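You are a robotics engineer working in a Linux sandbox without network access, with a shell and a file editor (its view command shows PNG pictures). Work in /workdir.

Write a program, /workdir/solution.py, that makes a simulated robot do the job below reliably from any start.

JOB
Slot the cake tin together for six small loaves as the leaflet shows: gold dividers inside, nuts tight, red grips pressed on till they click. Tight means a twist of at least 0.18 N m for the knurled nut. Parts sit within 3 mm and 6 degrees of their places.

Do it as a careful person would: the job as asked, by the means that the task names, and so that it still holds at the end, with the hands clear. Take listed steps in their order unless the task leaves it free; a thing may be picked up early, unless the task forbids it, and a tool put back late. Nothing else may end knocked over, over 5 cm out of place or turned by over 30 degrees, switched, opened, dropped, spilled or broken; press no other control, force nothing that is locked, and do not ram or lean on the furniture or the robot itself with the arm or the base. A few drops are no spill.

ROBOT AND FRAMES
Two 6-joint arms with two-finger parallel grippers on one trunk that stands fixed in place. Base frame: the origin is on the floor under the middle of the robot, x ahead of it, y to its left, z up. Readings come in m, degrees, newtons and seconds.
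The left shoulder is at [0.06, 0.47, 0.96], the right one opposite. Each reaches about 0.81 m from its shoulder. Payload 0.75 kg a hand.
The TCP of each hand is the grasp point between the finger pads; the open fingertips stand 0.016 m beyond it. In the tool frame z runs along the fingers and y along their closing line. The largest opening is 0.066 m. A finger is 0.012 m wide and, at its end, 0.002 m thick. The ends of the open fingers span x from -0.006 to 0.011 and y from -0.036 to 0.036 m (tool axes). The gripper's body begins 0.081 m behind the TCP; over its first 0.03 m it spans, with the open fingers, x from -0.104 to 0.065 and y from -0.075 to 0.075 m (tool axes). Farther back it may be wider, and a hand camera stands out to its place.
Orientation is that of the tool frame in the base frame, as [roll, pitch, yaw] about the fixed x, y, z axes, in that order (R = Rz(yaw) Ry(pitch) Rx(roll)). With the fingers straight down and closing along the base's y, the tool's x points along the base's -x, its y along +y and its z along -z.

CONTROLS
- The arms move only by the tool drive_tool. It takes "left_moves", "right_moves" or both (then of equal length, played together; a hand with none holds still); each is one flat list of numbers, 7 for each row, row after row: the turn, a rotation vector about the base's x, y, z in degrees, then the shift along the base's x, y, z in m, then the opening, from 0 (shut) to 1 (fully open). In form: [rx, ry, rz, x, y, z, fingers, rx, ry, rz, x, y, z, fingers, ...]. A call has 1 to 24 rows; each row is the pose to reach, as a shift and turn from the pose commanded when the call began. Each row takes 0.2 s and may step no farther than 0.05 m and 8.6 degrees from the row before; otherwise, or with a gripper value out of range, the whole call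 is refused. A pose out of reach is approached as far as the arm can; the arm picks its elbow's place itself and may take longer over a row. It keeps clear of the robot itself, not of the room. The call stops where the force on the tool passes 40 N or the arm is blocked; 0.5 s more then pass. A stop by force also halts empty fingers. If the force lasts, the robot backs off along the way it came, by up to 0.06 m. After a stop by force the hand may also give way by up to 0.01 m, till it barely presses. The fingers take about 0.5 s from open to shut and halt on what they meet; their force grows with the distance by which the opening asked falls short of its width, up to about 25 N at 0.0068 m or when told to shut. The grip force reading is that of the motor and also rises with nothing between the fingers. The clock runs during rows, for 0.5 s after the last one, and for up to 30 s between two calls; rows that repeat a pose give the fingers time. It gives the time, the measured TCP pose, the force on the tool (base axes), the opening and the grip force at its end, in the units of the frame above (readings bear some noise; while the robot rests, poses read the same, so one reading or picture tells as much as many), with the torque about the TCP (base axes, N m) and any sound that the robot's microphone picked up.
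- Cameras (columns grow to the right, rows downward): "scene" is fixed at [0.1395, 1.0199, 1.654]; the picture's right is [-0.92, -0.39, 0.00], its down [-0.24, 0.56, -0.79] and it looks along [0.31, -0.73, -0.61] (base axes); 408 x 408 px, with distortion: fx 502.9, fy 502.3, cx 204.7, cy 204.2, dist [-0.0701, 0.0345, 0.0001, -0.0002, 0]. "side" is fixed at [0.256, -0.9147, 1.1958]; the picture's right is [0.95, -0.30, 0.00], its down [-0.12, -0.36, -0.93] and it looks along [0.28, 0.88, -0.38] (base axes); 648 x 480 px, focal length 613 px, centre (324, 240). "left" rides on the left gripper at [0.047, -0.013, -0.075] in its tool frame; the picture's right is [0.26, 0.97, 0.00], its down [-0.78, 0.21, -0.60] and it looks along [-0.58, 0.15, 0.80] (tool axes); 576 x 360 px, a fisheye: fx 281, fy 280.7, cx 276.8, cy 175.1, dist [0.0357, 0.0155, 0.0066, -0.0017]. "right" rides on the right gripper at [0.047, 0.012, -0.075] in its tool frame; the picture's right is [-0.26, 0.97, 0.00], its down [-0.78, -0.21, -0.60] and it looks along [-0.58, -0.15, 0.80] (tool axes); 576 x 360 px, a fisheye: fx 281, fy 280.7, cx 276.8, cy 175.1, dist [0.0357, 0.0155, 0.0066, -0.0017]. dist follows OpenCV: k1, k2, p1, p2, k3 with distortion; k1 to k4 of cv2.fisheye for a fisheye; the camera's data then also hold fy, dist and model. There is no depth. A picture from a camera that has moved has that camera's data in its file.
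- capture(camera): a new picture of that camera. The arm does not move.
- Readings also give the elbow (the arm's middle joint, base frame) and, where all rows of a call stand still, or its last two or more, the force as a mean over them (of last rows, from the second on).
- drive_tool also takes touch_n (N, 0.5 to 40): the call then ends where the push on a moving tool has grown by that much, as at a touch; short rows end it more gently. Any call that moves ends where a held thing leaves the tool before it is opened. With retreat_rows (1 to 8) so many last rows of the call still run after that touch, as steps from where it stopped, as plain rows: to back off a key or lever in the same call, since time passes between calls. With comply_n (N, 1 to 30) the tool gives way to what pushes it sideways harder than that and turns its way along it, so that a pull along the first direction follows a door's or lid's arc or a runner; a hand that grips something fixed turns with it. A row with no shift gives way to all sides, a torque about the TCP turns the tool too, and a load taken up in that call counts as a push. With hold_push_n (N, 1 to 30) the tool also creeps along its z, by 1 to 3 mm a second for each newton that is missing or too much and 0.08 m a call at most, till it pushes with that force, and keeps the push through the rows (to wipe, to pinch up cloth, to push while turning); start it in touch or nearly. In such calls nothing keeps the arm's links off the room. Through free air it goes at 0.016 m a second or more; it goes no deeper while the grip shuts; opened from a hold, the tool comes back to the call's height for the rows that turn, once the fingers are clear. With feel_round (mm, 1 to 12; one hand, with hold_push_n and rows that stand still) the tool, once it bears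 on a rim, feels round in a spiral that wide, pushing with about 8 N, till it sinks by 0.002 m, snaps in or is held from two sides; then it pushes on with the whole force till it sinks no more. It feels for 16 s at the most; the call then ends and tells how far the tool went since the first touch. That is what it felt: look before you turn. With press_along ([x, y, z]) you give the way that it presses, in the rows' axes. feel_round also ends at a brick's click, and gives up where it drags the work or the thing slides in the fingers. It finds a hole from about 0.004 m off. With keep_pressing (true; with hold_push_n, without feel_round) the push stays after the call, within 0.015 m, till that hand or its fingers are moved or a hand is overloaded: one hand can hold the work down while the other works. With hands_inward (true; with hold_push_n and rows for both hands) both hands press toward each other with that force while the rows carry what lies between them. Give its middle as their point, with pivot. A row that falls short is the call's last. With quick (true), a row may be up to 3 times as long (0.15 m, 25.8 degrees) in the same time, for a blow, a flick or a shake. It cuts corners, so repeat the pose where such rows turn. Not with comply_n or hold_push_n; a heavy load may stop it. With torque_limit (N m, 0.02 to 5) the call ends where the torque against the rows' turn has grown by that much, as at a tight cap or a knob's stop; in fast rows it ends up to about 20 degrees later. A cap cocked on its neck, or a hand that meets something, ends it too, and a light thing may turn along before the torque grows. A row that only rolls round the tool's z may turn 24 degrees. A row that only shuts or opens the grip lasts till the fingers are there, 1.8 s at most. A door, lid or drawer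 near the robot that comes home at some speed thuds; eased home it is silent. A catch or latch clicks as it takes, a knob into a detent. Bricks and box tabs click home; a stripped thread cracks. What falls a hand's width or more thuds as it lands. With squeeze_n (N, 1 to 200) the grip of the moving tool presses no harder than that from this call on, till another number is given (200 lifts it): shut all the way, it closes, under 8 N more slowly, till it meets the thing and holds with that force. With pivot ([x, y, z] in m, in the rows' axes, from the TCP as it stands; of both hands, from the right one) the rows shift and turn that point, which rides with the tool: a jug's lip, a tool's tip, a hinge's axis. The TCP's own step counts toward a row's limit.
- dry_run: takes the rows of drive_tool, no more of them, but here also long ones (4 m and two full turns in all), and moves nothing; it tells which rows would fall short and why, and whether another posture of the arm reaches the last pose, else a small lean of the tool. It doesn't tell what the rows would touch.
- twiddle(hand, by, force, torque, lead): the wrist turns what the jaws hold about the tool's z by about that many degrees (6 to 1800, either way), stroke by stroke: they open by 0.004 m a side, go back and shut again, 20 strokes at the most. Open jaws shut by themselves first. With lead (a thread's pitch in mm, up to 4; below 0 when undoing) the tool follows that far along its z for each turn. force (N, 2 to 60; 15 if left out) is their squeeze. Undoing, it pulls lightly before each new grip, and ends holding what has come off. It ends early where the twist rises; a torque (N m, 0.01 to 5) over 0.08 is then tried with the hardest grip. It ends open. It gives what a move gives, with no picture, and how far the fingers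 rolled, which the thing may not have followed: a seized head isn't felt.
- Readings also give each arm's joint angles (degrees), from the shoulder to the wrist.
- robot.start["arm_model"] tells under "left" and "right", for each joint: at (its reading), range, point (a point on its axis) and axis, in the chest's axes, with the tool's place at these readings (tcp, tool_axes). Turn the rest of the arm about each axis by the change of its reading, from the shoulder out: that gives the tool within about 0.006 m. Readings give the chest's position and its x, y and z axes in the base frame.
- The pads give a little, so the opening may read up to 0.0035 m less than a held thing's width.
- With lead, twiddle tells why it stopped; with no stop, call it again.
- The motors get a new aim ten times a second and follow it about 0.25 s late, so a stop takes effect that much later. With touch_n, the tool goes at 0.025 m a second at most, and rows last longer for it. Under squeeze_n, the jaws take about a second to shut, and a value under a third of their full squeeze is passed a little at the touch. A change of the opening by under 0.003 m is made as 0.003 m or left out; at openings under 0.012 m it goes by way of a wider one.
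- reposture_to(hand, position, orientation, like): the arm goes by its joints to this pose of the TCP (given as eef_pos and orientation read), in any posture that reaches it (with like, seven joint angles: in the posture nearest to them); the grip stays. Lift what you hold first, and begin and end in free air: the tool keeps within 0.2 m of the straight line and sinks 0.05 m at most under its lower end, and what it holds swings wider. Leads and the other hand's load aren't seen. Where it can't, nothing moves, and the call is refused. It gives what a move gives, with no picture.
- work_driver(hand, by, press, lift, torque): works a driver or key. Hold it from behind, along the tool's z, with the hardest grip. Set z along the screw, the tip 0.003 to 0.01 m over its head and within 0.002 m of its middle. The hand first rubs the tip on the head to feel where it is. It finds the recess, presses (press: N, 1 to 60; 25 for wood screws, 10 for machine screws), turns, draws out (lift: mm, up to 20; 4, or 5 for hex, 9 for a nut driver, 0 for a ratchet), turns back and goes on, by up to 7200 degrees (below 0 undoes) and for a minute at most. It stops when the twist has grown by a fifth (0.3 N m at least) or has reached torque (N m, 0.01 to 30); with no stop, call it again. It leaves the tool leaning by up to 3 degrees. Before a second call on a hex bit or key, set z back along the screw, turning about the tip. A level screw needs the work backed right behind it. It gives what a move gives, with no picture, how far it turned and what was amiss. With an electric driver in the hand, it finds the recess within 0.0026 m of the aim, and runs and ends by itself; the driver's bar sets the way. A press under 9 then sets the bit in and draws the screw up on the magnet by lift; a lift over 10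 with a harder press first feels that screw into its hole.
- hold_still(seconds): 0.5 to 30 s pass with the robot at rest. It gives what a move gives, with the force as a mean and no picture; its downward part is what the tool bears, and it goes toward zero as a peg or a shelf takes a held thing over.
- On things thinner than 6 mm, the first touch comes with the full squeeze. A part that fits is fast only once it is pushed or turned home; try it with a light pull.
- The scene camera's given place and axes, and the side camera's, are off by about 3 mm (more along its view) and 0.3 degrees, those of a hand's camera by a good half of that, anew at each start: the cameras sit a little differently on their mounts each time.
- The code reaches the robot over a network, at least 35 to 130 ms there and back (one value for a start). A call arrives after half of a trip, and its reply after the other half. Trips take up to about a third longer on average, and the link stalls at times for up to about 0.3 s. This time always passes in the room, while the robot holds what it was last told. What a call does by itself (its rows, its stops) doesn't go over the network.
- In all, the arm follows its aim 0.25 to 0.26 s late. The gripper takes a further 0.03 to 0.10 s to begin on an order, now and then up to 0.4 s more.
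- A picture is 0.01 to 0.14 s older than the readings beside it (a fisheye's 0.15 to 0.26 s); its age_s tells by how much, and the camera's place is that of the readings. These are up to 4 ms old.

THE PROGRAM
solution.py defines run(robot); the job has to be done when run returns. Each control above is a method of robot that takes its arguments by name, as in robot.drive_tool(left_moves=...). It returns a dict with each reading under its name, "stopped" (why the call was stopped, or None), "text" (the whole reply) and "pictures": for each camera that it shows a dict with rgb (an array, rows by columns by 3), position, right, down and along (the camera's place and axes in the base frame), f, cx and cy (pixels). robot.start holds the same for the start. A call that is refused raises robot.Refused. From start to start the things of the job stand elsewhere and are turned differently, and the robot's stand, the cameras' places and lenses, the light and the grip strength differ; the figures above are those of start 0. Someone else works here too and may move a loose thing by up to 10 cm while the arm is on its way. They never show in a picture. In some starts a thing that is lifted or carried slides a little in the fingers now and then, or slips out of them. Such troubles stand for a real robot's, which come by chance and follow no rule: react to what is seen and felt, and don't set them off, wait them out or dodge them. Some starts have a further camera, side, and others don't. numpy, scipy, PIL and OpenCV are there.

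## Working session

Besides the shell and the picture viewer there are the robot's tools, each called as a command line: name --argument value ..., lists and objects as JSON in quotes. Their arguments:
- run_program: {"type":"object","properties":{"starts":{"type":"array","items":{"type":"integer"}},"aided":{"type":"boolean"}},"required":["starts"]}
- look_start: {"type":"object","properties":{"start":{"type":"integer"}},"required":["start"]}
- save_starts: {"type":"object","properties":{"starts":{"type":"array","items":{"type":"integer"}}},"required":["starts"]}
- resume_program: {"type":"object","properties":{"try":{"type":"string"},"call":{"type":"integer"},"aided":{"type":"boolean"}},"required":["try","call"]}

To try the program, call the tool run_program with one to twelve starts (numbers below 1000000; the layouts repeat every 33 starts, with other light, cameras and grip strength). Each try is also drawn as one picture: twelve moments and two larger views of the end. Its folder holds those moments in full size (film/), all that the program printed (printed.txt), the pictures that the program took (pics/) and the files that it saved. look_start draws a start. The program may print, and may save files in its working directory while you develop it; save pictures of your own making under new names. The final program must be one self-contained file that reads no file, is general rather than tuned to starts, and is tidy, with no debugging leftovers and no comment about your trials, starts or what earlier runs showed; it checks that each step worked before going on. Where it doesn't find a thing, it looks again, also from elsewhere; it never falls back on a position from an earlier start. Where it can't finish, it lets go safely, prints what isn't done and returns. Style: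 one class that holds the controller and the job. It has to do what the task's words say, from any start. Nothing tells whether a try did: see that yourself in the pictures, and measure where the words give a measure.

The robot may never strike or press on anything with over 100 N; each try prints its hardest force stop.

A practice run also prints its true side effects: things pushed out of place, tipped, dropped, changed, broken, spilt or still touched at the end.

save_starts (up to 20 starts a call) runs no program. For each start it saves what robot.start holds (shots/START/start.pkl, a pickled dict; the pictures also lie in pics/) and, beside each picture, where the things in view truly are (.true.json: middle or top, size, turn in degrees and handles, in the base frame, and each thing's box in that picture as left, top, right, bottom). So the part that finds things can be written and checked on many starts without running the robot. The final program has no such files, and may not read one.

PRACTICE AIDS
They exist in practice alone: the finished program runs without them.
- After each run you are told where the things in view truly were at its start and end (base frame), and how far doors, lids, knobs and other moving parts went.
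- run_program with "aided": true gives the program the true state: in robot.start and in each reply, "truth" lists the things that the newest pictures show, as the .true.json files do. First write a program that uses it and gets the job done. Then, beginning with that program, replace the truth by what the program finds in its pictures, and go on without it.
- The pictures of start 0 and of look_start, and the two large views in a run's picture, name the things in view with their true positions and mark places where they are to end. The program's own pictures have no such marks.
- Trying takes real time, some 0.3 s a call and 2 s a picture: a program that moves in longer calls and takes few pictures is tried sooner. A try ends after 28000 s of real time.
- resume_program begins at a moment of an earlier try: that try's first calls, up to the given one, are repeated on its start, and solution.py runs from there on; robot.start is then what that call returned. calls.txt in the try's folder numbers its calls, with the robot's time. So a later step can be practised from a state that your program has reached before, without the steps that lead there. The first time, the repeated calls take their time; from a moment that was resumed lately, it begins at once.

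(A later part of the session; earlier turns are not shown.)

```bash
cd /workdir && cat p1_geo.py p2_vis.py p2_w_sweep.py
```

```text
"""Slots the cake tin together: walls, dividers, nuts and grips."""
from types import SimpleNamespace as Record

import cv2
import numpy as np
from scipy.ndimage import maximum_filter, maximum_filter1d, uniform_filter1d
from scipy.spatial import ConvexHull
from scipy.spatial.transform import Rotation

MM = 0.001
DEG = np.pi / 180
X, Y, Z = np.eye(3)


# ---------------------------------------------------------------- geometry

def turn(vector):
    """Rotation matrix of a rotation vector."""
    return cv2.Rodrigues(np.asarray(vector, float))[0]


def turn_of(matrix):
    """Rotation vector of a rotation matrix or a pose."""
    return Rotation.from_matrix(matrix[:3, :3]).as_rotvec()


def pose(place=(0, 0, 0), axes=np.eye(3)):
    result = np.eye(4)
    result[:3, :3], result[:3, 3] = axes[:3, :3], place
    return result


def flat(x, y, z, yaw=0.0):
    return pose((x, y, z), turn(yaw * Z))


def nudge(step):
    """Pose of a small step: three shifts, then three turns."""
    return pose(step[:3], turn(step[3:]))


def step_of(frame):
    return np.r_[frame[:3, 3], turn_of(frame)]


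def inverse(frame):
    return pose(-frame[:3, :3].T @ frame[:3, 3], frame[:3, :3].T)


def apply(frame, points):
    return np.asarray(points, float) @ frame[:3, :3].T + frame[:3, 3]


def shifted(frame, shift):
    return pose(frame[:3, 3] + shift, frame)


def yaw_of(frame):
    return np.arctan2(frame[1, 0], frame[0, 0])


def wrap(angle, period=2 * np.pi):
    return (angle + period / 2) % period - period / 2


def length(vector):
    return np.linalg.norm(vector, axis=-1)


def unit(vector):
    return vector / (length(vector)[..., None] + 1e-12)


def angle_between(a, b):
    return np.arccos(np.clip(unit(a) @ unit(b), -1, 1))


def spread(shift_mm, turn_deg):
    """Standard deviations of a step, each given once or for the three axes."""
    return np.r_[np.broadcast_to(shift_mm, 3) * MM, np.broadcast_to(turn_deg, 3) * DEG]


def rpy_axes(angles):
    return Rotation.from_euler("xyz", angles, degrees=True).as_matrix()


def hand_axes(heading, lean=0.0, roll=0.0):
    """Fingers down, leaning towards the heading, then rolled about themselves."""
    return turn(heading * Z) @ turn(-lean * Y) @ np.diag([-1.0, 1, -1]) @ turn(roll * Z)


# ----------------------------------------------------------------- cameras

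def camera_pose(shot):
    u, _, v = np.linalg.svd(np.column_stack([shot["right"], shot["down"], shot["along"]]))
    return pose(shot["position"], u @ v)


def project(shot, points):
    """Pixels of points given in the camera's frame; those out of its cone land far outside."""
    x, y, z = np.moveaxis(points, -1, 0)
    k = shot.get("dist", np.zeros(5))
    radius = np.hypot(x, y) + 1e-12
    angle = np.arctan2(radius, z)
    if shot.get("model") == "fisheye":
        a2 = angle ** 2
        scale = angle * (1 + a2 * (k[0] + a2 * (k[1] + a2 * (k[2] + a2 * k[3])))) / radius
        u, v, wide = x * scale, y * scale, angle > 1.1
    else:
        x, y = x / np.maximum(z, 1e-3), y / np.maximum(z, 1e-3)
        r2 = x * x + y * y
        scale = 1 + r2 * (k[0] + r2 * (k[1] + r2 * k[4]))
        u = x * scale + 2 * k[2] * x * y + k[3] * (r2 + 2 * x * x)
        v = y * scale + k[2] * (r2 + 2 * y * y) + 2 * k[3] * x * y
        wide = angle > 0.95
    pixels = np.stack([shot["f"] * u + shot["cx"], shot.get("fy", shot["f"]) * v + shot["cy"]], -1)
    return np.where(wide[..., None], -1e3, pixels - PIXEL_CENTRE)


def rays(shot, pixels):
    """Unit directions, in the camera's frame, through the given pixels."""
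    pixels = np.asarray(pixels, float).reshape(-1, 1, 2) + PIXEL_CENTRE
    matrix = np.array([[shot["f"], 0, shot["cx"]], [0, shot.get("fy", shot["f"]), shot["cy"]], [0, 0, 1]])
    undo = cv2.fisheye.undistortPoints if shot.get("model") == "fisheye" else cv2.undistortPoints
    plain = undo(pixels, matrix, np.asarray(shot.get("dist", np.zeros(5)), float)).reshape(-1, 2)
    return unit(np.c_[plain, np.ones(len(plain))])


PIXEL_CENTRE = 0.5


def pick_up(image, pixels, outside=0):
    """Interpolated values of an image at an array (rows, columns, 2) of pixels."""
    pixels = pixels.astype(np.float32)
    return cv2.remap(image, pixels[..., 0], pixels[..., 1], cv2.INTER_LINEAR,
                     borderMode=cv2.BORDER_CONSTANT, borderValue=(outside,) * 4)


def in_picture(shot, pixels, border=3):
    rows, columns = shot["rgb"].shape[:2]
    return np.all((pixels > border) & (pixels < (columns - 1 - border, rows - 1 - border)), -1)


def make_view(shot, node, blocked=None):
    """A picture made ready for fitting. `node` is its camera, `blocked` masks what hides the scene."""
    rgb = shot["rgb"].astype(np.float32)
    fisheye = shot.get("model") == "fisheye"
    smooth = cv2.GaussianBlur(rgb, (0, 0), 1.0 if fisheye else 0.7)
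    level = cv2.GaussianBlur(rgb.mean(2), (0, 0), 5)[..., None] + 25
    mix = np.array([[0.58, 0.58, 0.58], [1.4, 0, -1.4], [-1.0, 2.0, -1.0]], np.float32)
    colours = smooth @ mix.T
    slopes = [cv2.Sobel(colours, cv2.CV_32F, dx, 1 - dx, ksize=3, scale=1 / 8) for dx in (1, 0)]
    if blocked is None:
        blocked = np.zeros(rgb.shape[:2], np.uint8)
    return Record(shot=shot, node=node, smooth=smooth, slopes=slopes, level=level[..., 0],
                  free=(blocked == 0).astype(np.float32), blur=1.6 if fisheye else 1.0)


# ------------------------------------------------------- shapes and frames

def make_node(frame, parent=None, shape=None, name=""):
    return Record(local=frame.copy(), parent=parent, shape=shape, name=name)


def world(node):
    return node.local if node.parent is None else world(node.parent) @ node.local


def hangs_on(node, other):
    return node is not None and (node is other or hangs_on(node.parent, other))


def make_shape(lines, boxes=(), rods=()):
    """Lines are rows of: point, tangent, half thickness, outward normal, trust, warmth, half strip.

    A line is the rim of a sheet: its near edge always shows, its far edge when the rim faces the camera.
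    A line with a strip is a slot, of which both sides show.
    Warmth tells whether the outside is more wood-coloured (1) or less (-1) than the inside.
    Rods are upright cylinders (x, y, bottom, top, radius, trust); boxes (low, high) only hide.
    """
    return Record(lines=np.vstack(lines), boxes=np.array(boxes, float).reshape(-1, 2, 3), rods=list(rods))


def line(a, b, half, normal=(0, 0, 0), trust=1.0, warmth=0, strip=(0, 0, 0), spacing=4 * MM):
    a, b = np.array(a, float), np.array(b, float)
    count = max(1, int(round(length(b - a) / spacing)))
    points = a + np.outer((np.arange(count) + 0.5) / count, b - a)
    return np.c_[points, np.tile(np.r_[unit(b - a), half, normal, trust, warmth, strip], (count, 1))]


def ring(centre, radius, half, count, trust=1.0):
    angles = np.arange(count) * 2 * np.pi / count
    out = np.c_[np.cos(angles), np.sin(angles), np.zeros(count)]
    return np.c_[centre + radius * out, np.cross(Z, out), np.tile(half * Z, (count, 1)), out,
                 np.tile([trust, 0, 0, 0, 0], (count, 1))]


def sheet_rim(low, high, thin, sides=None, **options):
    """The four rims of a box that is thin along one axis."""
    low, high = np.array(low, float), np.array(high, float)
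    middle, half = (low + high) / 2, np.diag(high - low) / 2
    across = [axis for axis in range(3) if axis != thin]
    lines = []
    for out, along in (across, across[::-1]):
        for sign in (-1, 1):
            if sides is None or (out, sign) in sides:
                centre = middle + sign * half[out]
                reach = half[along] - unit(half[along]) * MM
                lines.append(line(centre - reach, centre + reach, half[thin], sign * unit(half[out]), **options))
    return lines


def box_edges(low, high, **options):
    """The twelve edges of a box, each as a rim of no thickness."""
    low, high = np.array(low, float), np.array(high, float)
    lines = []
    for along in range(3):
        a, b = [axis for axis in range(3) if axis != along]
        for at_a in (low[a], high[a]):
            for at_b in (low[b], high[b]):
                start, end = low.copy(), high.copy()
                start[[a, b]] = end[[a, b]] = at_a, at_b
                lines.append(line(start, end, np.zeros(3), **options))
    return lines


def hidden(eye, points, solids, slack=1.2 * MM):
    """Which points are hidden from the eye by the boxes of the solids, given as (pose, boxes)."""
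    result = np.zeros(len(points), bool)
    reach = 1 - slack / length(points - eye)[:, None]
    for frame, boxes in solids:
        if len(boxes) and len(points):
            start = (eye - frame[:3, 3]) @ frame[:3, :3]
            way = (points - eye) @ frame[:3, :3]
            times = (boxes - start) / np.where(np.abs(way) < 1e-9, 1e-9, way)[:, None, None]
            enter, leave = times.min(2).max(2), times.max(2).min(2)
            result |= ((enter < leave) & (enter < reach) & (leave > 0)).any(1)
    return result


def outline(shape, eye):
    """The edges of a shape as seen from the eye: pairs of points, tangents, outward ways, trust, warmth."""
    lines = shape.lines
    point, tangent, half, normal, strip = (lines[:, i:i + 3] for i in (0, 3, 6, 9, 14))
    sight = eye - point
    near = half * np.sign(np.sum(half * sight, 1))[:, None]
    both = np.sum(normal * sight, 1) > 0
    first, second = point + near + strip, point + np.where(both[:, None], -near, near) - strip
    parts = [np.c_[first, second, tangent, normal, lines[:, 12:14]]]
    for x, y, bottom, top, radius, trust in shape.rods:
        side = radius * unit(np.cross(Z, eye - (x, y, 0)))
        axis = line((x, y, bottom), (x, y, top), np.zeros(3), trust=trust)
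        parts.append(np.c_[axis[:, :3] + side, axis[:, :3] - side, axis[:, 3:6], axis[:, 9:14]])
    return np.vstack(parts)


# ------------------------------------------------------------ edge fitting

def edge_samples(view, bodies, solids):
    """The visible edge points of the bodies in a view."""
    camera = world(view.node)
    rows = []
    for index, body in enumerate(bodies):
        frame = world(body)
        edges = outline(body.shape, apply(inverse(frame), camera[:3, 3]))
        rows.append(np.c_[apply(frame, edges[:, :3]), apply(frame, edges[:, 3:6]), edges[:, 6:9] @ frame[:3, :3].T,
                          edges[:, 9:12] @ frame[:3, :3].T, edges[:, 12:], np.full(len(edges), index)])
    rows = np.vstack(rows)
    back = inverse(camera)

    def pixels(points):
        return project(view.shot, apply(back, points))

    # Edges that lie well apart in the picture are measured one by one.
    apart = length(pixels(rows[:, :3]) - pixels(rows[:, 3:6])) > 5 * view.blur
    far = rows[apart]
    far[:, :3] = far[:, 3:6]
    rows[apart, 3:6] = rows[apart, :3]
    rows = np.vstack([rows, far])
    rows = rows[in_picture(view.shot, pixels(rows[:, :3])) & in_picture(view.shot, pixels(rows[:, 3:6]))]
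    first, second = hidden(camera[:3, 3], rows[:, :3], solids), hidden(camera[:3, 3], rows[:, 3:6], solids)
    rows[second, 3:6] = rows[second, :3]
    rows[first, :3] = rows[first, 3:6]
    rows = rows[~(first & second)]
    point = (rows[:, :3] + rows[:, 3:6]) / 2
    at = pixels(point)
    slope = np.stack([pixels(point + 1e-5 * axis) - at for axis in np.eye(3)], -1) / 1e-5
    run = np.einsum("nij,nj->ni", slope, rows[:, 6:9])
    normal = unit(run)[:, ::-1] * (1, -1)
    pull = np.einsum("ni,nij->nj", normal, slope)
    # Points that crowd together in the picture tell no more than one of them.
    trust = rows[:, 12] * np.minimum(1, length(run) * 4 * MM / (3 * view.blur))
    return Record(point=point, at=at, normal=normal, pull=pull, trust=trust, body=rows[:, 14].astype(int),
                  width=np.abs(np.sum(pull * (rows[:, :3] - rows[:, 3:6]), 1)),
                  warmth=rows[:, 13] * np.sign(np.sum(pull * rows[:, 9:12], 1)))


def edge_profiles(view, samples, shifts):
    """How much the picture looks like each sample's edge at each shift along its normal (0 to 1), and how sharply."""
    normal, width = samples.normal[:, None], samples.width[:, None]
    along = normal[..., ::-1] * (1, -1)
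    centre = samples.at[:, None] + normal * shifts[:, None]
    across, beside = [], []
    for side in (-0.5, 0.5):
        spots = centre + side * width[..., None] * normal
        dx, dy = (sum(pick_up(slope, spots + k * view.blur * along) for k in (-1, 0, 1)) / 3 for slope in view.slopes)
        across.append(dx * normal[..., :1] + dy * normal[..., 1:])
        beside.append(dx * along[..., :1] + dy * along[..., 1:])
    overlap = np.exp(-(width / (2 * view.blur)) ** 2)

    def energy(pair):
        return (np.sum((pair[0] + pair[1]) ** 2, -1) / (2 + 2 * overlap)
                + np.sum((pair[0] - pair[1]) ** 2, -1) / (2.15 - 2 * overlap))

    sharp = energy(across)
    faint = (0.035 / view.blur * pick_up(view.level, centre, 255)) ** 2
    score = sharp / (sharp + faint + 6 * energy(beside))
    warmer = samples.warmth[:, None] * (across[0] + across[1])[..., 1]
    score *= np.where(warmer < 0, 0.3, 1)
    return score, sharp, pick_up(view.free, centre) > 0.99


def measure(views, bodies, solids, free, scale, reach):
    """Edge profiles of all views, with the way in which each moves with the free nodes."""
    shifts = np.arange(-reach, reach + 0.1, 0.5 if reach < 12 else 1.0)
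    parts = []
    for index, view in enumerate(views):
        samples = edge_samples(view, bodies, solids)
        if not len(samples.at):
            continue
        blocks = []
        for node in free:
            frame = world(node)
            sign = np.array([hangs_on(body, node) for body in bodies], float) - hangs_on(view.node, node)
            pull = samples.pull @ frame[:3, :3] * sign[samples.body][:, None]
            blocks += [pull, np.cross(apply(inverse(frame), samples.point), pull)]
        parts.append((np.hstack(blocks) @ scale, *edge_profiles(view, samples, shifts), samples.trust, samples.body,
                      np.full(len(samples.at), index), samples.at, samples.normal))
    if not parts:
        return None
    moves, score, sharp, free_spot, trust, body, view, at, normal = map(np.concatenate, zip(*parts))
    left, middle, right = sharp[:, :-2], sharp[:, 1:-1], sharp[:, 2:]
    peak = np.pad((middle >= left) & (middle > right), ((0, 0), (1, 1))) & free_spot
    fine = np.pad(0.5 * (left - right) / np.minimum(left - 2 * middle + right, -1e-9), ((0, 0), (1, 1)))
    # A peak counts for less beside a much stronger one.
    rival = maximum_filter1d(sharp, 2 * int(2.5 / (shifts[1] - shifts[0])) + 1, axis=1)
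    strength = np.where(peak, score * np.sqrt(sharp / (rival + 1e-9)), 0)
    best = np.argsort(-strength, 1)[:, :4 + int(reach) // 3]
    where = np.take_along_axis(shifts + np.clip(fine, -1, 1) * (shifts[1] - shifts[0]), best, 1)
    return Record(moves=moves, shifts=shifts, strength=strength, open=free_spot, trust=trust, body=body, view=view,
                  at=at, normal=normal, where=where, how=np.take_along_axis(strength, best, 1))


def match(seen, step, tolerance):
    """For each sample the best edge near where the step puts it: its offset from there and its quality."""
    offset = seen.where - (seen.moves @ step)[:, None]
    quality = seen.how * np.exp(-0.5 * (offset / tolerance) ** 2)
    best = quality.argmax(1)[:, None]
    return np.take_along_axis(offset, best, 1)[:, 0], np.take_along_axis(quality, best, 1)[:, 0]


def settle(seen, state, step, tolerances):
    """Robust least squares on the measured profiles. Returns the step, its merit and its information."""
    for tolerance in tolerances:
        offset, quality = match(seen, step, tolerance)
        weighted = seen.moves.T * (seen.trust * quality / max(tolerance, EDGE_NOISE) ** 2)
        information = weighted @ seen.moves + np.eye(len(state))
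        step = step + np.linalg.solve(information, weighted @ offset - state - step)
    merit = seen.trust @ match(seen, step, 1.0)[1] - 0.8 * np.sum((state + step) ** 2)
    return step, merit, information


def search(seen, state, count):
    """Promising steps among many drawn from the prior."""
    draws = np.random.default_rng(0).standard_normal((count, len(state))) * np.linspace(0.3, 1.4, count)[:, None]
    draws -= state
    size = seen.shifts[1] - seen.shifts[0]
    span = max(3, len(seen.shifts) // 12) | 1
    table = uniform_filter1d(maximum_filter1d(seen.strength, span, axis=1), span, axis=1)
    table = np.where(seen.open, table - table.mean(1, keepdims=True), 0) * seen.trust[:, None]
    table = np.pad(table, ((0, 0), (1, 1))).astype(np.float32)
    rows = np.arange(0, len(table), 1 + len(table) // 500)
    moved = (draws @ seen.moves[rows].T).astype(np.float32)
    index = np.clip((moved - seen.shifts[0]) / size + 1.5, 0, table.shape[1] - 1).astype(np.int32)
    merit = table[rows, index].sum(1) - 0.3 * np.sum((draws + state) ** 2, 1)
    found = []
    while len(found) < 10 and merit.max() > -np.inf:
        best = merit.argmax()
        found.append(draws[best])
        merit[np.sqrt(np.mean((moved - moved[best]) ** 2, 1)) < span * size * 0.5] = -np.inf
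    return found, span * size


EDGE_NOISE = 1.0


def fit(views, bodies, free, others=(), draws=2500, rounds=2):
    """Moves the free nodes till the bodies' edges lie on those in the pictures.

    `free` pairs each node with its standard deviations (or a square root of its covariance) in its own frame;
    `others` only hide. Returns the share of edges found for each body and each node's remaining covariance.
    """
    nodes = [node for node, _ in free]
    scale = np.zeros((6 * len(free),) * 2)
    for i, (_, root) in enumerate(free):
        scale[6 * i:6 * i + 6, 6 * i:6 * i + 6] = np.diag(root) if np.ndim(root) == 1 else root
    scale = scale[:, np.abs(scale).sum(0) > 0]
    starts = [node.local.copy() for node in nodes]

    def look(state, reach):
        for node, start, step in zip(nodes, starts, (scale @ state).reshape(-1, 6)):
            node.local = start @ nudge(step)
        solids = [(world(body), body.shape.boxes) for body in list(bodies) + list(others)]
        return measure(views, bodies, solids, nodes, scale, reach)

    state = np.zeros(scale.shape[1])
    seen = look(state, 5)
    if seen is not None and draws:
        reach = np.clip(3 * np.percentile(length(seen.moves), 75), 5, 45) // 1
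        seen = look(state, reach) if reach > 5 else seen
        steps, width = search(seen, state, draws)
        tried = [settle(seen, state, step, np.geomspace(max(width, 2.0), 1.0, 6)) for step in [0 * state] + steps]
        tried.sort(key=lambda result: -result[1])
        rivals = [tried[0][0]]
        for step, merit, _ in tried[1:]:
            fresh = all(np.sqrt(np.mean((seen.moves @ (step - other)) ** 2)) > 1 for other in rivals)
            if fresh and merit > 0.75 * tried[0][1] and len(rivals) < 3:
                rivals.append(step)
    else:
        rivals = [state]
    results = []
    for state in rivals:
        for tolerances in [(2.5, 2, 1.5, 1.2, 1)] * (rounds - 1) + [(1.2, 1, 0.8, 0.8)]:
            seen = look(state, 5)
            if seen is None:
                break
            step, merit, information = settle(seen, state, 0 * state, tolerances)
            state = state + step
        else:
            results.append((merit, state, step, information, seen))
    if not results:
        look(0 * state, 1)
        return Record(merit=0.0, count=np.zeros(len(bodies)), share=np.zeros(len(bodies)), total=0.0, strain=0.0,
                      covariance=scale @ scale.T, seen=None)
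    merit, state, step, information, seen = max(results, key=lambda result: result[0])
    for node, start, change in zip(nodes, starts, (scale @ state).reshape(-1, 6)):
        node.local = start @ nudge(change)
    offset, quality = match(seen, step, 1.0)
    expected = seen.trust * seen.open[:, len(seen.shifts) // 2]
    count = np.bincount(seen.body, expected, len(bodies))
    found = np.bincount(seen.body, expected * quality, len(bodies))
    seen.offset, seen.quality = offset, quality
    return Record(merit=merit, count=count, share=found / (count + 1e-6), total=found.sum() / (count.sum() + 1e-6),
                  strain=length(state), covariance=scale @ np.linalg.solve(information, scale.T), seen=seen)



# ------------------------------------------------------ searching the table

def table_grid(low, high, height, size):
    """Points (rows along x, columns along y) of a level grid."""
    x, y = np.meshgrid(np.arange(low[0], high[0], size), np.arange(low[1], high[1], size), indexing="ij")
    return np.stack([x, y, np.full_like(x, height)], -1)


def grid_pixels(view, grid, solids):
    """Where a grid shows in a view, and which of its points can be seen."""
    camera = world(view.node)
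    pixels = project(view.shot, apply(inverse(camera), grid))
    coarse = grid[::4, ::4]
    covered = hidden(camera[:3, 3], coarse.reshape(-1, 3), solids).reshape(coarse.shape[:2])
    covered = cv2.resize(covered.astype(np.uint8), grid.shape[1::-1], interpolation=cv2.INTER_NEAREST)
    return pixels, (pick_up(view.free, pixels) > 0.99) & (covered == 0) & in_picture(view.shot, pixels)


def edge_maps(views, grid, solids, angles):
    """For each direction on the table, how well the pictures show a level edge at each grid point."""
    maps = np.zeros((len(angles), *grid.shape[:2]), np.float32)
    for view in views:
        pixels, seen = grid_pixels(view, grid, solids)
        dx, dy = view.slopes
        tensor = cv2.GaussianBlur(np.dstack([np.sum(a * b, 2) for a, b in ((dx, dx), (dx, dy), (dy, dy))]),
                                  (0, 0), view.blur)
        xx, xy, yy = np.moveaxis(pick_up(tensor, pixels), -1, 0)
        faint = (0.05 / view.blur * pick_up(view.level, pixels, 255)) ** 2
        along_x, along_y = (np.moveaxis(np.gradient(pixels, axis=axis), -1, 0).astype(np.float32) for axis in (0, 1))
        for layer, angle in zip(maps, angles):
            u, v = float(np.cos(angle)) * along_x + float(np.sin(angle)) * along_y
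            beside = (xx * u * u + 2 * xy * u * v + yy * v * v) / (u * u + v * v + 1e-9)
            score = cv2.dilate((xx + yy - beside) / (xx + yy + faint + 8 * beside), np.ones((2, 2), np.uint8))
            layer += seen * (score - 0.7 * cv2.blur(score, (9, 9)) - 0.05)
    return maps


def sweep(views, node, bodies, low, high, yaws, solids=(), size=4 * MM, count=3):
    """The likeliest poses on the table of a node and its bodies, judged by their long level edges."""
    lines = []
    for body in bodies:
        frame, rows = inverse(world(node)) @ world(body), body.shape.lines
        lines.append(np.c_[apply(frame, rows[:, :3] + np.abs(rows[:, 6:9]) * Z), rows[:, 3:6] @ frame[:3, :3].T])
    lines = np.vstack(lines)
    border = int(length(lines[:, :2]).max() / size) + 2
    quarter = 30
    angles = np.arange(2 * quarter) * np.pi / (2 * quarter)
    steps = np.unique(np.round(np.asarray(yaws) / angles[1]).astype(int))
    used = np.unique(np.r_[steps, steps + quarter] % len(angles))
    merit = 0
    for height in {lines[:, 2].min().round(3), lines[:, 2].max().round(3)}:
        level = lines[(np.abs(lines[:, 2] - height) < 2.5 * MM) & (np.abs(lines[:, 5]) < 0.1)]
        grid = table_grid(np.subtract(low, border * size), np.add(high, border * size), TABLE + height, size)
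        maps = dict(zip(used, edge_maps(views, grid, solids, angles[used])))
        rows, columns = np.array(grid.shape[:2]) - 2 * border
        sums = np.zeros((len(steps), rows, columns), np.float32)
        for total, step in zip(sums, steps):
            cells = np.round(level[:, :3] @ turn(step * angles[1] * Z).T / size).astype(int) + border
            for (i, j, _), across in zip(cells, np.abs(level[:, 4]) > 0.5):
                total += maps[(step + quarter * across) % len(angles)][i:i + rows, j:j + columns]
        merit = merit + sums
    peaks = np.argwhere(merit == maximum_filter(merit, 7))
    peaks = peaks[np.argsort(-merit[tuple(peaks.T)])[:count]]
    return [(flat(low[0] + i * size, low[1] + j * size, TABLE, steps[k] * angles[1]), merit[k, i, j])
            for k, i, j in peaks]
```

```bash
cd /workdir && cat p3_parts.py p3_r_hand.py p3_s_arm.py xc.py
```

```text
# --------------------------------------------------------------- the parts

TABLE = 0.74
PLATE_HALF, PLATE_THICK = 0.12, 2 * MM
STUD_AT, STUD_TOP, STUD_RADIUS = (0.099, 0.099), 0.084, 3 * MM
PEG_AT, PEG_HIGH = 0.108, 18 * MM
WALL_HALF, WALL_HIGH = 0.114, 0.07
LONG_ROWS, CROSS_ROWS = (-0.09, 0.0, 0.09), (-0.09, -0.03, 0.03, 0.09)
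SLOT_HALF, SLOT_DEEP, SLOT_MOUTH = 1.5 * MM, 0.035, 3 * MM
BOARD_THICK = 8 * MM


def wall_shape(slots, upward):
    """A wall along x, standing on its origin."""
    half, gap = MM * Y, SLOT_HALF + SLOT_MOUTH
    cut, whole, out = (WALL_HIGH, 0, Z) if upward else (0, WALL_HIGH, -Z)
    root = cut - out[2] * SLOT_DEEP
    lines = [line((-WALL_HALF + MM, 0, whole), (WALL_HALF - MM, 0, whole), half, -out, 0.5 if upward else 1)]
    lines += [line((end * WALL_HALF, 0, MM), (end * WALL_HALF, 0, WALL_HIGH - MM), half, end * X) for end in (-1, 1)]
    for slot in slots:
        lines.append(line((slot, 0, root + out[2] * MM), (slot, 0, cut - out[2] * 4 * MM), half, strip=SLOT_HALF * X))
    boxes = [((-WALL_HALF, -MM, min(root, whole)), (WALL_HALF, MM, max(root, whole)))]
    ends = [-WALL_HALF - SLOT_HALF, *slots, WALL_HALF + SLOT_HALF]
    for a, b in zip(ends, ends[1:]):
        lines.append(line((a + gap, 0, cut), (b - gap, 0, cut), half, out, 1 if upward else 0.5))
        boxes.append(((a + SLOT_HALF, -MM, min(root, cut)), (b - SLOT_HALF, MM, max(root, cut))))
    return make_shape(lines, boxes)


def plate_shape():
    """The floor plate, on the table under its origin; the side walls run along x."""
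    slab = (-PLATE_HALF, -PLATE_HALF, 0), (PLATE_HALF, PLATE_HALF, PLATE_THICK)
    lines, boxes = sheet_rim(*slab, 2, warmth=1), [slab]
    for x in (-PEG_AT, PEG_AT):
        for y in LONG_ROWS:
            for side in (-3.5 * MM, 3.5 * MM):
                peg = (x - 4 * MM, y + side - 2 * MM, PLATE_THICK), (x + 4 * MM, y + side + 2 * MM, PEG_HIGH)
                boxes.append(peg)
    rods = [(i * STUD_AT[0], j * STUD_AT[1], 4 * MM, STUD_TOP - MM, STUD_RADIUS, 1.0) for i in (-1, 1) for j in (-1, 1)]
    return make_shape(lines, boxes, rods)


def stand_shape(half, rows, clip_at):
    """A stand, on the table under its origin, with clips for walls that run along x."""
    board = (-half[0], -half[1], 0), (half[0], half[1], BOARD_THICK)
    lines, boxes = sheet_rim(*board, 2, trust=0.7), [board]
    for y in rows:
        for x in (-clip_at, clip_at):
            boxes.append(((x - 8 * MM, y - 5 * MM, BOARD_THICK), (x + 8 * MM, y + 5 * MM, 0.028)))
    return make_shape(lines, boxes)


LONG_WALL, CROSS_WALL = wall_shape(CROSS_ROWS, True), wall_shape(LONG_ROWS, False)
PLATE = plate_shape()
SMALL_ROWS, LARGE_ROWS = (0.02, 0.075, 0.13), (-0.09, -0.03, 0.03, 0.09)
SMALL_STAND, LARGE_STAND = stand_shape((0.135, 0.16), SMALL_ROWS, 0.06), stand_shape((0.16, 0.135), LARGE_ROWS, 0.05)


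# ---------------------------------------------------------------- the hand

OPEN, TIP, PAD_X = 0.066, 0.016, 3 * MM
# One finger, in tool axes with y counted outwards from its pad: three edges that show, and three convex lumps.
FINGER_EDGES = MM * np.array([[(8, 0.3, 16), (-2.3, 0.3, 16)], [(-2.3, 0.3, 16), (-26.9, 7.2, -52)],
                              [(8.1, 0.7, 16), (18.8, 22.1, -35)]])
FINGER_LUMPS = [MM * np.array([(x, y, z) for x, z, *across in lump for y in across]) for lump in (
    [(8, 16, 0, 1), (-2.3, 16, 0, 1), (-27, -52, 7, 22), (19, -35, 5, 22), (-27, -62, 7, 25)],
    [(19, -36, 5, 25), (25, -43, 6, 25), (27, -50, 6, 25), (25, -58, 7, 25), (-25, -62, 7, 25)],
    [(19, -56, 7, 26), (19, -90, 9, 26), (-20, -56, 7, 26), (-20, -90, 9, 26)])]


def finger_shape(gap):
    return make_shape([line(*(edge + gap / 2 * Y) * (1, side, 1), np.zeros(3), spacing=2 * MM)
                       for edge in FINGER_EDGES for side in (-1, 1)])


def finger_mask(shot, mount, gap):
    """The pixels of a hand camera that show the hand's own fingers or lie outside the lens."""
    rows, columns = shot["rgb"].shape[:2]
    grid = np.stack(np.meshgrid(np.arange(1, columns, 3), np.arange(1, rows, 3)), -1)
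    sight = rays(shot, grid)
    covered = sight[:, 2] < np.cos(1.08)
    sight = sight @ mount[:3, :3].T
    for lump in FINGER_LUMPS:
        for side in (-1, 1):
            faces = ConvexHull((lump + gap / 2 * Y) * (1, side, 1) - mount[:3, 3]).equations
            closing = sight @ faces[:, :3].T
            times = -faces[:, 3] / np.where(np.abs(closing) < 1e-9, 1e-9, closing)
            enter = np.where(closing < 0, times, 0).max(1)
            covered |= enter < np.where(closing >= 0, times, 1).min(1)
    mask = cv2.resize(covered.reshape(grid.shape[:2]).astype(np.uint8), (columns, rows), interpolation=cv2.INTER_NEAREST)
    return cv2.dilate(mask, cv2.getStructuringElement(cv2.MORPH_ELLIPSE, (11, 11)))


def find_mount(shots, mount):
    """The camera's true place on the hand, from pictures (shot, gap) of its own open fingers."""
    node = make_node(mount)
    views = [make_view(shot, node) for shot, _ in shots]
    fingers = make_node(np.eye(4), shape=finger_shape(shots[0][1]))
    result = fit(views, [fingers], [(node, spread((1.6, 1.6, 3), 0.15))], draws=1000)
    return node.local, result.total


# ---------------------------------------------------------------- the arms

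def arm_geometry(start, side):
    """Link lengths and joint ranges of an arm. Joints are counted as on the right arm, in radians."""
    model = start["arm_model"][side]
    shoulder, elbow, wrist = (np.array(model["point"][i]) for i in (1, 3, 5))
    signs = np.array([-1, 1, 1, -1, 1, -1]) if side == "left" else np.ones(6)
    used = [0, 1, 3, 4, 5, 6]
    upper = elbow - shoulder
    at = np.array(model["at"])[used] * DEG
    outward = turn(signs[0] * at[0] * Z) @ X
    return Record(shoulder=shoulder + start["chest position"], upper=length(upper), fore=length(wrist - elbow),
                  hand=length(model["tcp"] - wrist), crook=np.arctan2(upper @ outward, upper[2]) - at[1],
                  limits=np.sort(np.array(model["range"])[used] * DEG * signs[:, None], 1))


def forward(arm, joints):
    """The tool's pose at these joint angles, with the elbow and the wrist."""
    waist = turn(joints[0] * Z)
    elbow = arm.shoulder + arm.upper * waist @ turn((joints[1] + arm.crook) * Y) @ Z
    forearm = waist @ turn((joints[1] + joints[2]) * Y)
    wrist = elbow + arm.fore * forearm @ Z
    axes = forearm @ turn(joints[3] * Z) @ turn(joints[4] * Y) @ turn(joints[5] * Z)
    return pose(wrist + arm.hand * axes @ Z, axes), elbow, wrist


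def stretch(arm, tool):
    """The distance from the shoulder to the wrist, as a share of the straight arm."""
    return length(tool[:3, 3] - arm.hand * tool[:3, 2] - arm.shoulder) / (arm.upper + arm.fore)


def backward(arm, tool):
    """The joint angles of a tool pose, with the elbow up and the wrist bent down."""
    wrist = tool[:3, 3] - arm.hand * tool[:3, 2] - arm.shoulder
    bend = np.arccos(np.clip((wrist @ wrist - arm.upper ** 2 - arm.fore ** 2) / (2 * arm.upper * arm.fore), -1, 1))
    waist = np.arctan2(wrist[1], wrist[0])
    lift = (np.arctan2(np.hypot(*wrist[:2]), wrist[2]) - arm.crook
            - np.arctan2(arm.fore * np.sin(bend), arm.upper + arm.fore * np.cos(bend)))
    rest = (turn(waist * Z) @ turn((lift + bend + arm.crook) * Y)).T @ tool[:3, :3]
    return np.array([waist, lift, bend + arm.crook, np.arctan2(rest[1, 2], rest[0, 2]),
                     np.arccos(np.clip(rest[2, 2], -1, 1)), np.arctan2(rest[2, 1], -rest[2, 0])])


def jacobian(arm, joints):
    """How the tool shifts and turns, in base axes, with each joint."""
    tool, elbow, wrist = forward(arm, joints)
    pitch = turn(joints[0] * Z) @ Y
    forearm = unit(wrist - elbow)
    axes = np.array([Z, pitch, pitch, forearm, turn(joints[3] * forearm) @ pitch, tool[:3, 2]])
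    points = np.array([arm.shoulder, arm.shoulder, elbow, wrist, wrist, wrist])
    return np.vstack([np.cross(axes, tool[:3, 3] - points).T, axes.T])



def gravity_torques(arm, joints):
    """A rough figure for what the arm's own weight asks of each joint."""
    tool, elbow, wrist = forward(arm, joints)
    columns = jacobian(arm, joints)
    torques = np.zeros(6)
    for mass, centre, carried_by in ((0.8, (arm.shoulder + 2 * elbow) / 3, 2), (0.75, (elbow + wrist) / 2, 3),
                                     (0.8, apply(tool, (-0.015, 0, -0.12)), 6)):
        weight = -9.81 * mass * Z
        torques[:carried_by] += (np.r_[weight, np.cross(centre - tool[:3, 3], weight)] @ columns)[:carried_by]
    return torques


def lag_model(arm, joints):
    """How far each joint sags, and half the play within which its friction holds it."""
    torques = gravity_torques(arm, joints)
    return (DEG * np.array([0, 0.12, 0.2, 0.5, 0.3, 0]) * torques,
            DEG * (np.array([0.14, 0.05, 0.35, 0.15, 0.23, 0.1]) + np.array([0, 0.105, 0, 0, 0, 0]) * np.abs(torques)))


def between(a, b, share):
    """The pose part of the way from one pose to another."""
    return pose(a[:3, 3] + share * (b[:3, 3] - a[:3, 3]), turn(share * turn_of(b @ inverse(a))) @ a[:3, :3])


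def apart(a, b):
    """Distance and angle between two poses."""
    return length(a[:3, 3] - b[:3, 3]), length(turn_of(inverse(a) @ b))


HAND_BOXES = MM * np.array([[(-22, -75, -115), (22, 75, -81)], [(-104, -35, -150), (0, 35, -81)],
                            [(0, -30, -125), (65, 30, -81)], [(-35, -35, -215), (35, 35, -100)]])


def arm_solids(arm, joints, gap, tool=None):
    """Boxes that stand for an arm, with their poses."""
    read, elbow, wrist = forward(arm, joints)
    fingers = [np.sort(np.array([(-x, gap / 2, low), (x * 0.8, gap / 2 + thick, high)]) * (1, side, 1), 0)
               for x, thick, low, high in MM * np.array([(9, 7, 0, 16), (17, 14, -20, 0), (27, 25, -81, -20)])
               for side in (-1, 1)]
    solids = [(read if tool is None else tool, np.vstack([HAND_BOXES, fingers]))]
    pitch = turn(joints[0] * Z) @ Y
    for a, b, half in ((arm.shoulder - 0.13 * Z, arm.shoulder, 0.07), (arm.shoulder, elbow, 0.05), (elbow, wrist, 0.04)):
        axes = np.column_stack([np.cross(pitch, unit(b - a)), pitch, unit(b - a)])
        solids.append((pose(a, axes), np.array([[(-half, -half, -0.03), (half, half, length(b - a) + 0.03)]])))
    return solids

import pickle,time
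np.set_printoptions(precision=4,suppress=True,linewidth=200)
SIDES=('left','right')
class Ctl:
    def __init__(self,robot):
        self.robot=robot; self.arms={}; self.log=[]
        st=robot.start
        try: model=pickle.load(open('/workdir/shots/0/start.pkl','rb')) if 'arm_model' not in st else st
        except Exception: model=st
        for side in SIDES:
            arm=arm_geometry(model,side); arm.side=side; arm.slack=np.zeros(6); arm.opening=1.0
            arm.fault=np.eye(4); self.arms[side]=arm
        self.note(st)
        for arm in self.arms.values(): arm.aim=arm.joints-lag_model(arm,arm.joints)[0]
        self.left,self.right=self.arms['left'],self.arms['right']
        self.truth=st.get('truth')
        for arm in self.arms.values():
            shot=st['pictures'].get(arm.side)
            if shot is None: shot=robot.capture(camera=arm.side)['pictures'][arm.side]
            arm.mount=inverse(arm.read)@camera_pose(shot)
            if arm.gap>0.06: arm.mount,q=find_mount([(shot,arm.gap)],arm.mount)
    def note(self,reply):
        self.reply=reply
        if reply.get('truth'): self.truth=reply['truth']
        for side,arm in self.arms.items():
            if side+'_eef_pos' in reply:
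                arm.read=pose(reply[side+'_eef_pos'],rpy_axes(reply[side+'_orientation']))
                arm.joints=backward(arm,arm.read); arm.gap=reply[side+'_finger_gap']
                arm.force=np.array(reply[side+'_ft_force']); arm.torque=np.array(reply[side+'_wrist_torque'])
    def tool(self,arm): return arm.read@arm.fault
    def aims(self,arm,path):
        out=[]; last=arm.joints; slack=arm.slack.copy()
        for joints in path:
            sag,play=lag_model(arm,joints)
            slack=np.clip(slack+(joints-last)/(0.15*DEG),-1,1); last=joints
            out.append(joints-sag+slack*play)
        return out
    def drive(self,paths,contact=False,**options):
        """paths: {side: list of joint vectors}"""
        arms=[self.arms[s] for s in paths]
        aims=[[arm.aim]+self.aims(arm,paths[arm.side]) for arm in arms]
        rows=[[] for a in arms]
        for k in range(1,len(aims[0])):
            n=1
            for arm,a in zip(arms,aims):
                d,t=apart(forward(arm,a[k-1])[0],forward(arm,a[k])[0]); n=max(n,int(np.ceil(max(d/0.047,t/(8.2*DEG)))))
            for r,a in zip(rows,aims): r+=[a[k-1]+(a[k]-a[k-1])*(i+1)/n for i in range(n)]
        for first in range(0,len(rows[0]),24):
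            moves={}
            for arm,r in zip(arms,rows):
                start=forward(arm,arm.aim)[0]; flat_=[]
                for aim in r[first:first+24]:
                    p=forward(arm,aim)[0]
                    flat_+=[*turn_of(p@inverse(start))/DEG,*(p[:3,3]-start[:3,3]),arm.opening]
                    arm.slack=np.clip(arm.slack+(aim-arm.aim)/lag_model(arm,aim)[1],-1,1); arm.aim=aim
                moves[arm.side+'_moves']=[float(v) for v in flat_]
            reply=self.robot.drive_tool(**moves,**options); self.note(reply)
            for arm in arms:
                sag,play=lag_model(arm,arm.joints)
                miss=arm.joints-sag+arm.slack*play-arm.aim
                self.log.append(('move',arm.side,arm.aim.copy(),arm.slack.copy(),arm.joints.copy(),miss,contact,reply['clock']))
                if reply['stopped']: arm.aim=arm.aim+miss
                elif not contact: arm.aim=arm.aim+miss*np.where(np.abs(miss)>0.5*DEG,0.85,0.6)
            if reply['stopped']: print('stopped:',reply['stopped']); break
        return reply
    def plan(self,arm,goal,straight=True,step=0.035,start=None):
        goal=goal@inverse(arm.fault); start=arm.read if start is None else start@inverse(arm.fault)
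        if stretch(arm,goal)>0.995: print('OUT OF REACH',arm.side,goal[:3,3],stretch(arm,goal))
        d,t=apart(start,goal); n=max(1,int(np.ceil(max(d/step,t/(7*DEG)*0.035/step))))
        if straight: return [backward(arm,between(start,goal,(i+1)/n)) for i in range(n)]
        q0,q1=backward(arm,start),backward(arm,goal)
        return [q0+(q1-q0)*(i+1)/n for i in range(n)]
    def go(self,arm,goal,straight=True,step=0.035,tol=None,tries=4,**options):
        reply=self.drive({arm.side:self.plan(arm,goal,straight,step)},**options)
        errs=[]
        for _ in range(tries if tol else 0):
            d,t=apart(self.tool(arm),goal); errs.append('%.1f/%.1f'%(d/MM,t/DEG))
            if d<tol and t<tol*6: break
            reply=self.drive({arm.side:self.plan(arm,goal)})
        if errs: print('  go',arm.side,errs)
        return reply
    def both(self,goals,**options):
        paths={s:self.plan(self.arms[s],g,False) for s,g in goals.items()}
        n=max(map(len,paths.values()))
        return self.drive({s:[self.arms[s].joints+(p[-1]-self.arms[s].joints)*(i+1)/n for i in range(n)] for s,p in paths.items()},**options)
    def fingers(self,arm,opening,rows=2,**options):
        arm.opening=opening
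        r=self.robot.drive_tool(**{arm.side+'_moves':[0.,0,0,0,0,0,opening]*rows},**options); self.note(r); return r
    def pic(self,c):
        r=self.robot.capture(camera=c)
        if r.get('truth'): self.truth=r['truth']
        shot=r['pictures'][c]
        self.log.append(('pic',c,shot,{s:dict(read=a.read,gap=a.gap,slack=a.slack,mount=a.mount,fault=a.fault) for s,a in self.arms.items()},self.truth))
        return shot
    def things(self,name): return [t for t in self.truth if t['name']==name]
    def tell(self,*names):
        for t in self.truth:
            if any(n in t['name'] for n in names): print('   T',t['name'],t['centre'],t.get('yaw'),t.get('tilt'))
    def look(self,arm,bodies,others=(),s=spread(4,2)):
        shot=self.pic(arm.side)
        hand=make_node(self.tool(arm)); view=make_view(shot,make_node(arm.mount,hand),finger_mask(shot,arm.mount,arm.gap))
        res=fit([view],bodies,[(hand,s)],others,draws=5000)
        arm.fault=inverse(arm.read)@hand.local
        print('  look',arm.side,'total %.2f'%res.total,'fault',(step_of(arm.fault)/spread(1,1)).round(1),'sd',(np.sqrt(np.diag(res.covariance))/spread(1,1)).round(2))
    def say(self,label,arm):
        r=self.reply
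        print(label,'t',r['clock'],'tcp',self.tool(arm)[:3,3].round(4),'F',arm.force,'M',arm.torque,'gap',arm.gap,'grip',r[arm.side+'_grip_force'],{k:v for k,v in r.items() if not k.startswith(('left','right','chest','clock','text','pictures','truth')) and v})
    def save(self): pickle.dump(dict(log=self.log,start=self.robot.start),open('log.pkl','wb'))
def scene_from_truth(T):
    g=lambda n:[t for t in T if t['name']==n]
    p=g('tin floor plate')[0]; plate=make_node(flat(*p['centre'][:2],TABLE,p['yaw']*DEG),shape=PLATE,name='plate')
    m=g('middle divider')[0]; F=flat(*m['centre'][:2],TABLE,m['yaw']*DEG)@flat(0,-0.075,0)
    small=make_node(F,shape=SMALL_STAND,name='small')
    cw=g('cross divider')+g('end wall'); c=np.mean([t['centre'] for t in cw],0)
    large=make_node(flat(c[0],c[1],TABLE,cw[0]['yaw']*DEG),shape=LARGE_STAND,name='large')
    walls=[make_node(flat(0,y,BOARD_THICK),small,LONG_WALL) for y in SMALL_ROWS]+[make_node(flat(0,y,BOARD_THICK),large,CROSS_WALL) for y in LARGE_ROWS]
    return plate,small,large,walls
def run(robot):
    c=Ctl(robot)
    try: job(c)
    finally: c.save()
```

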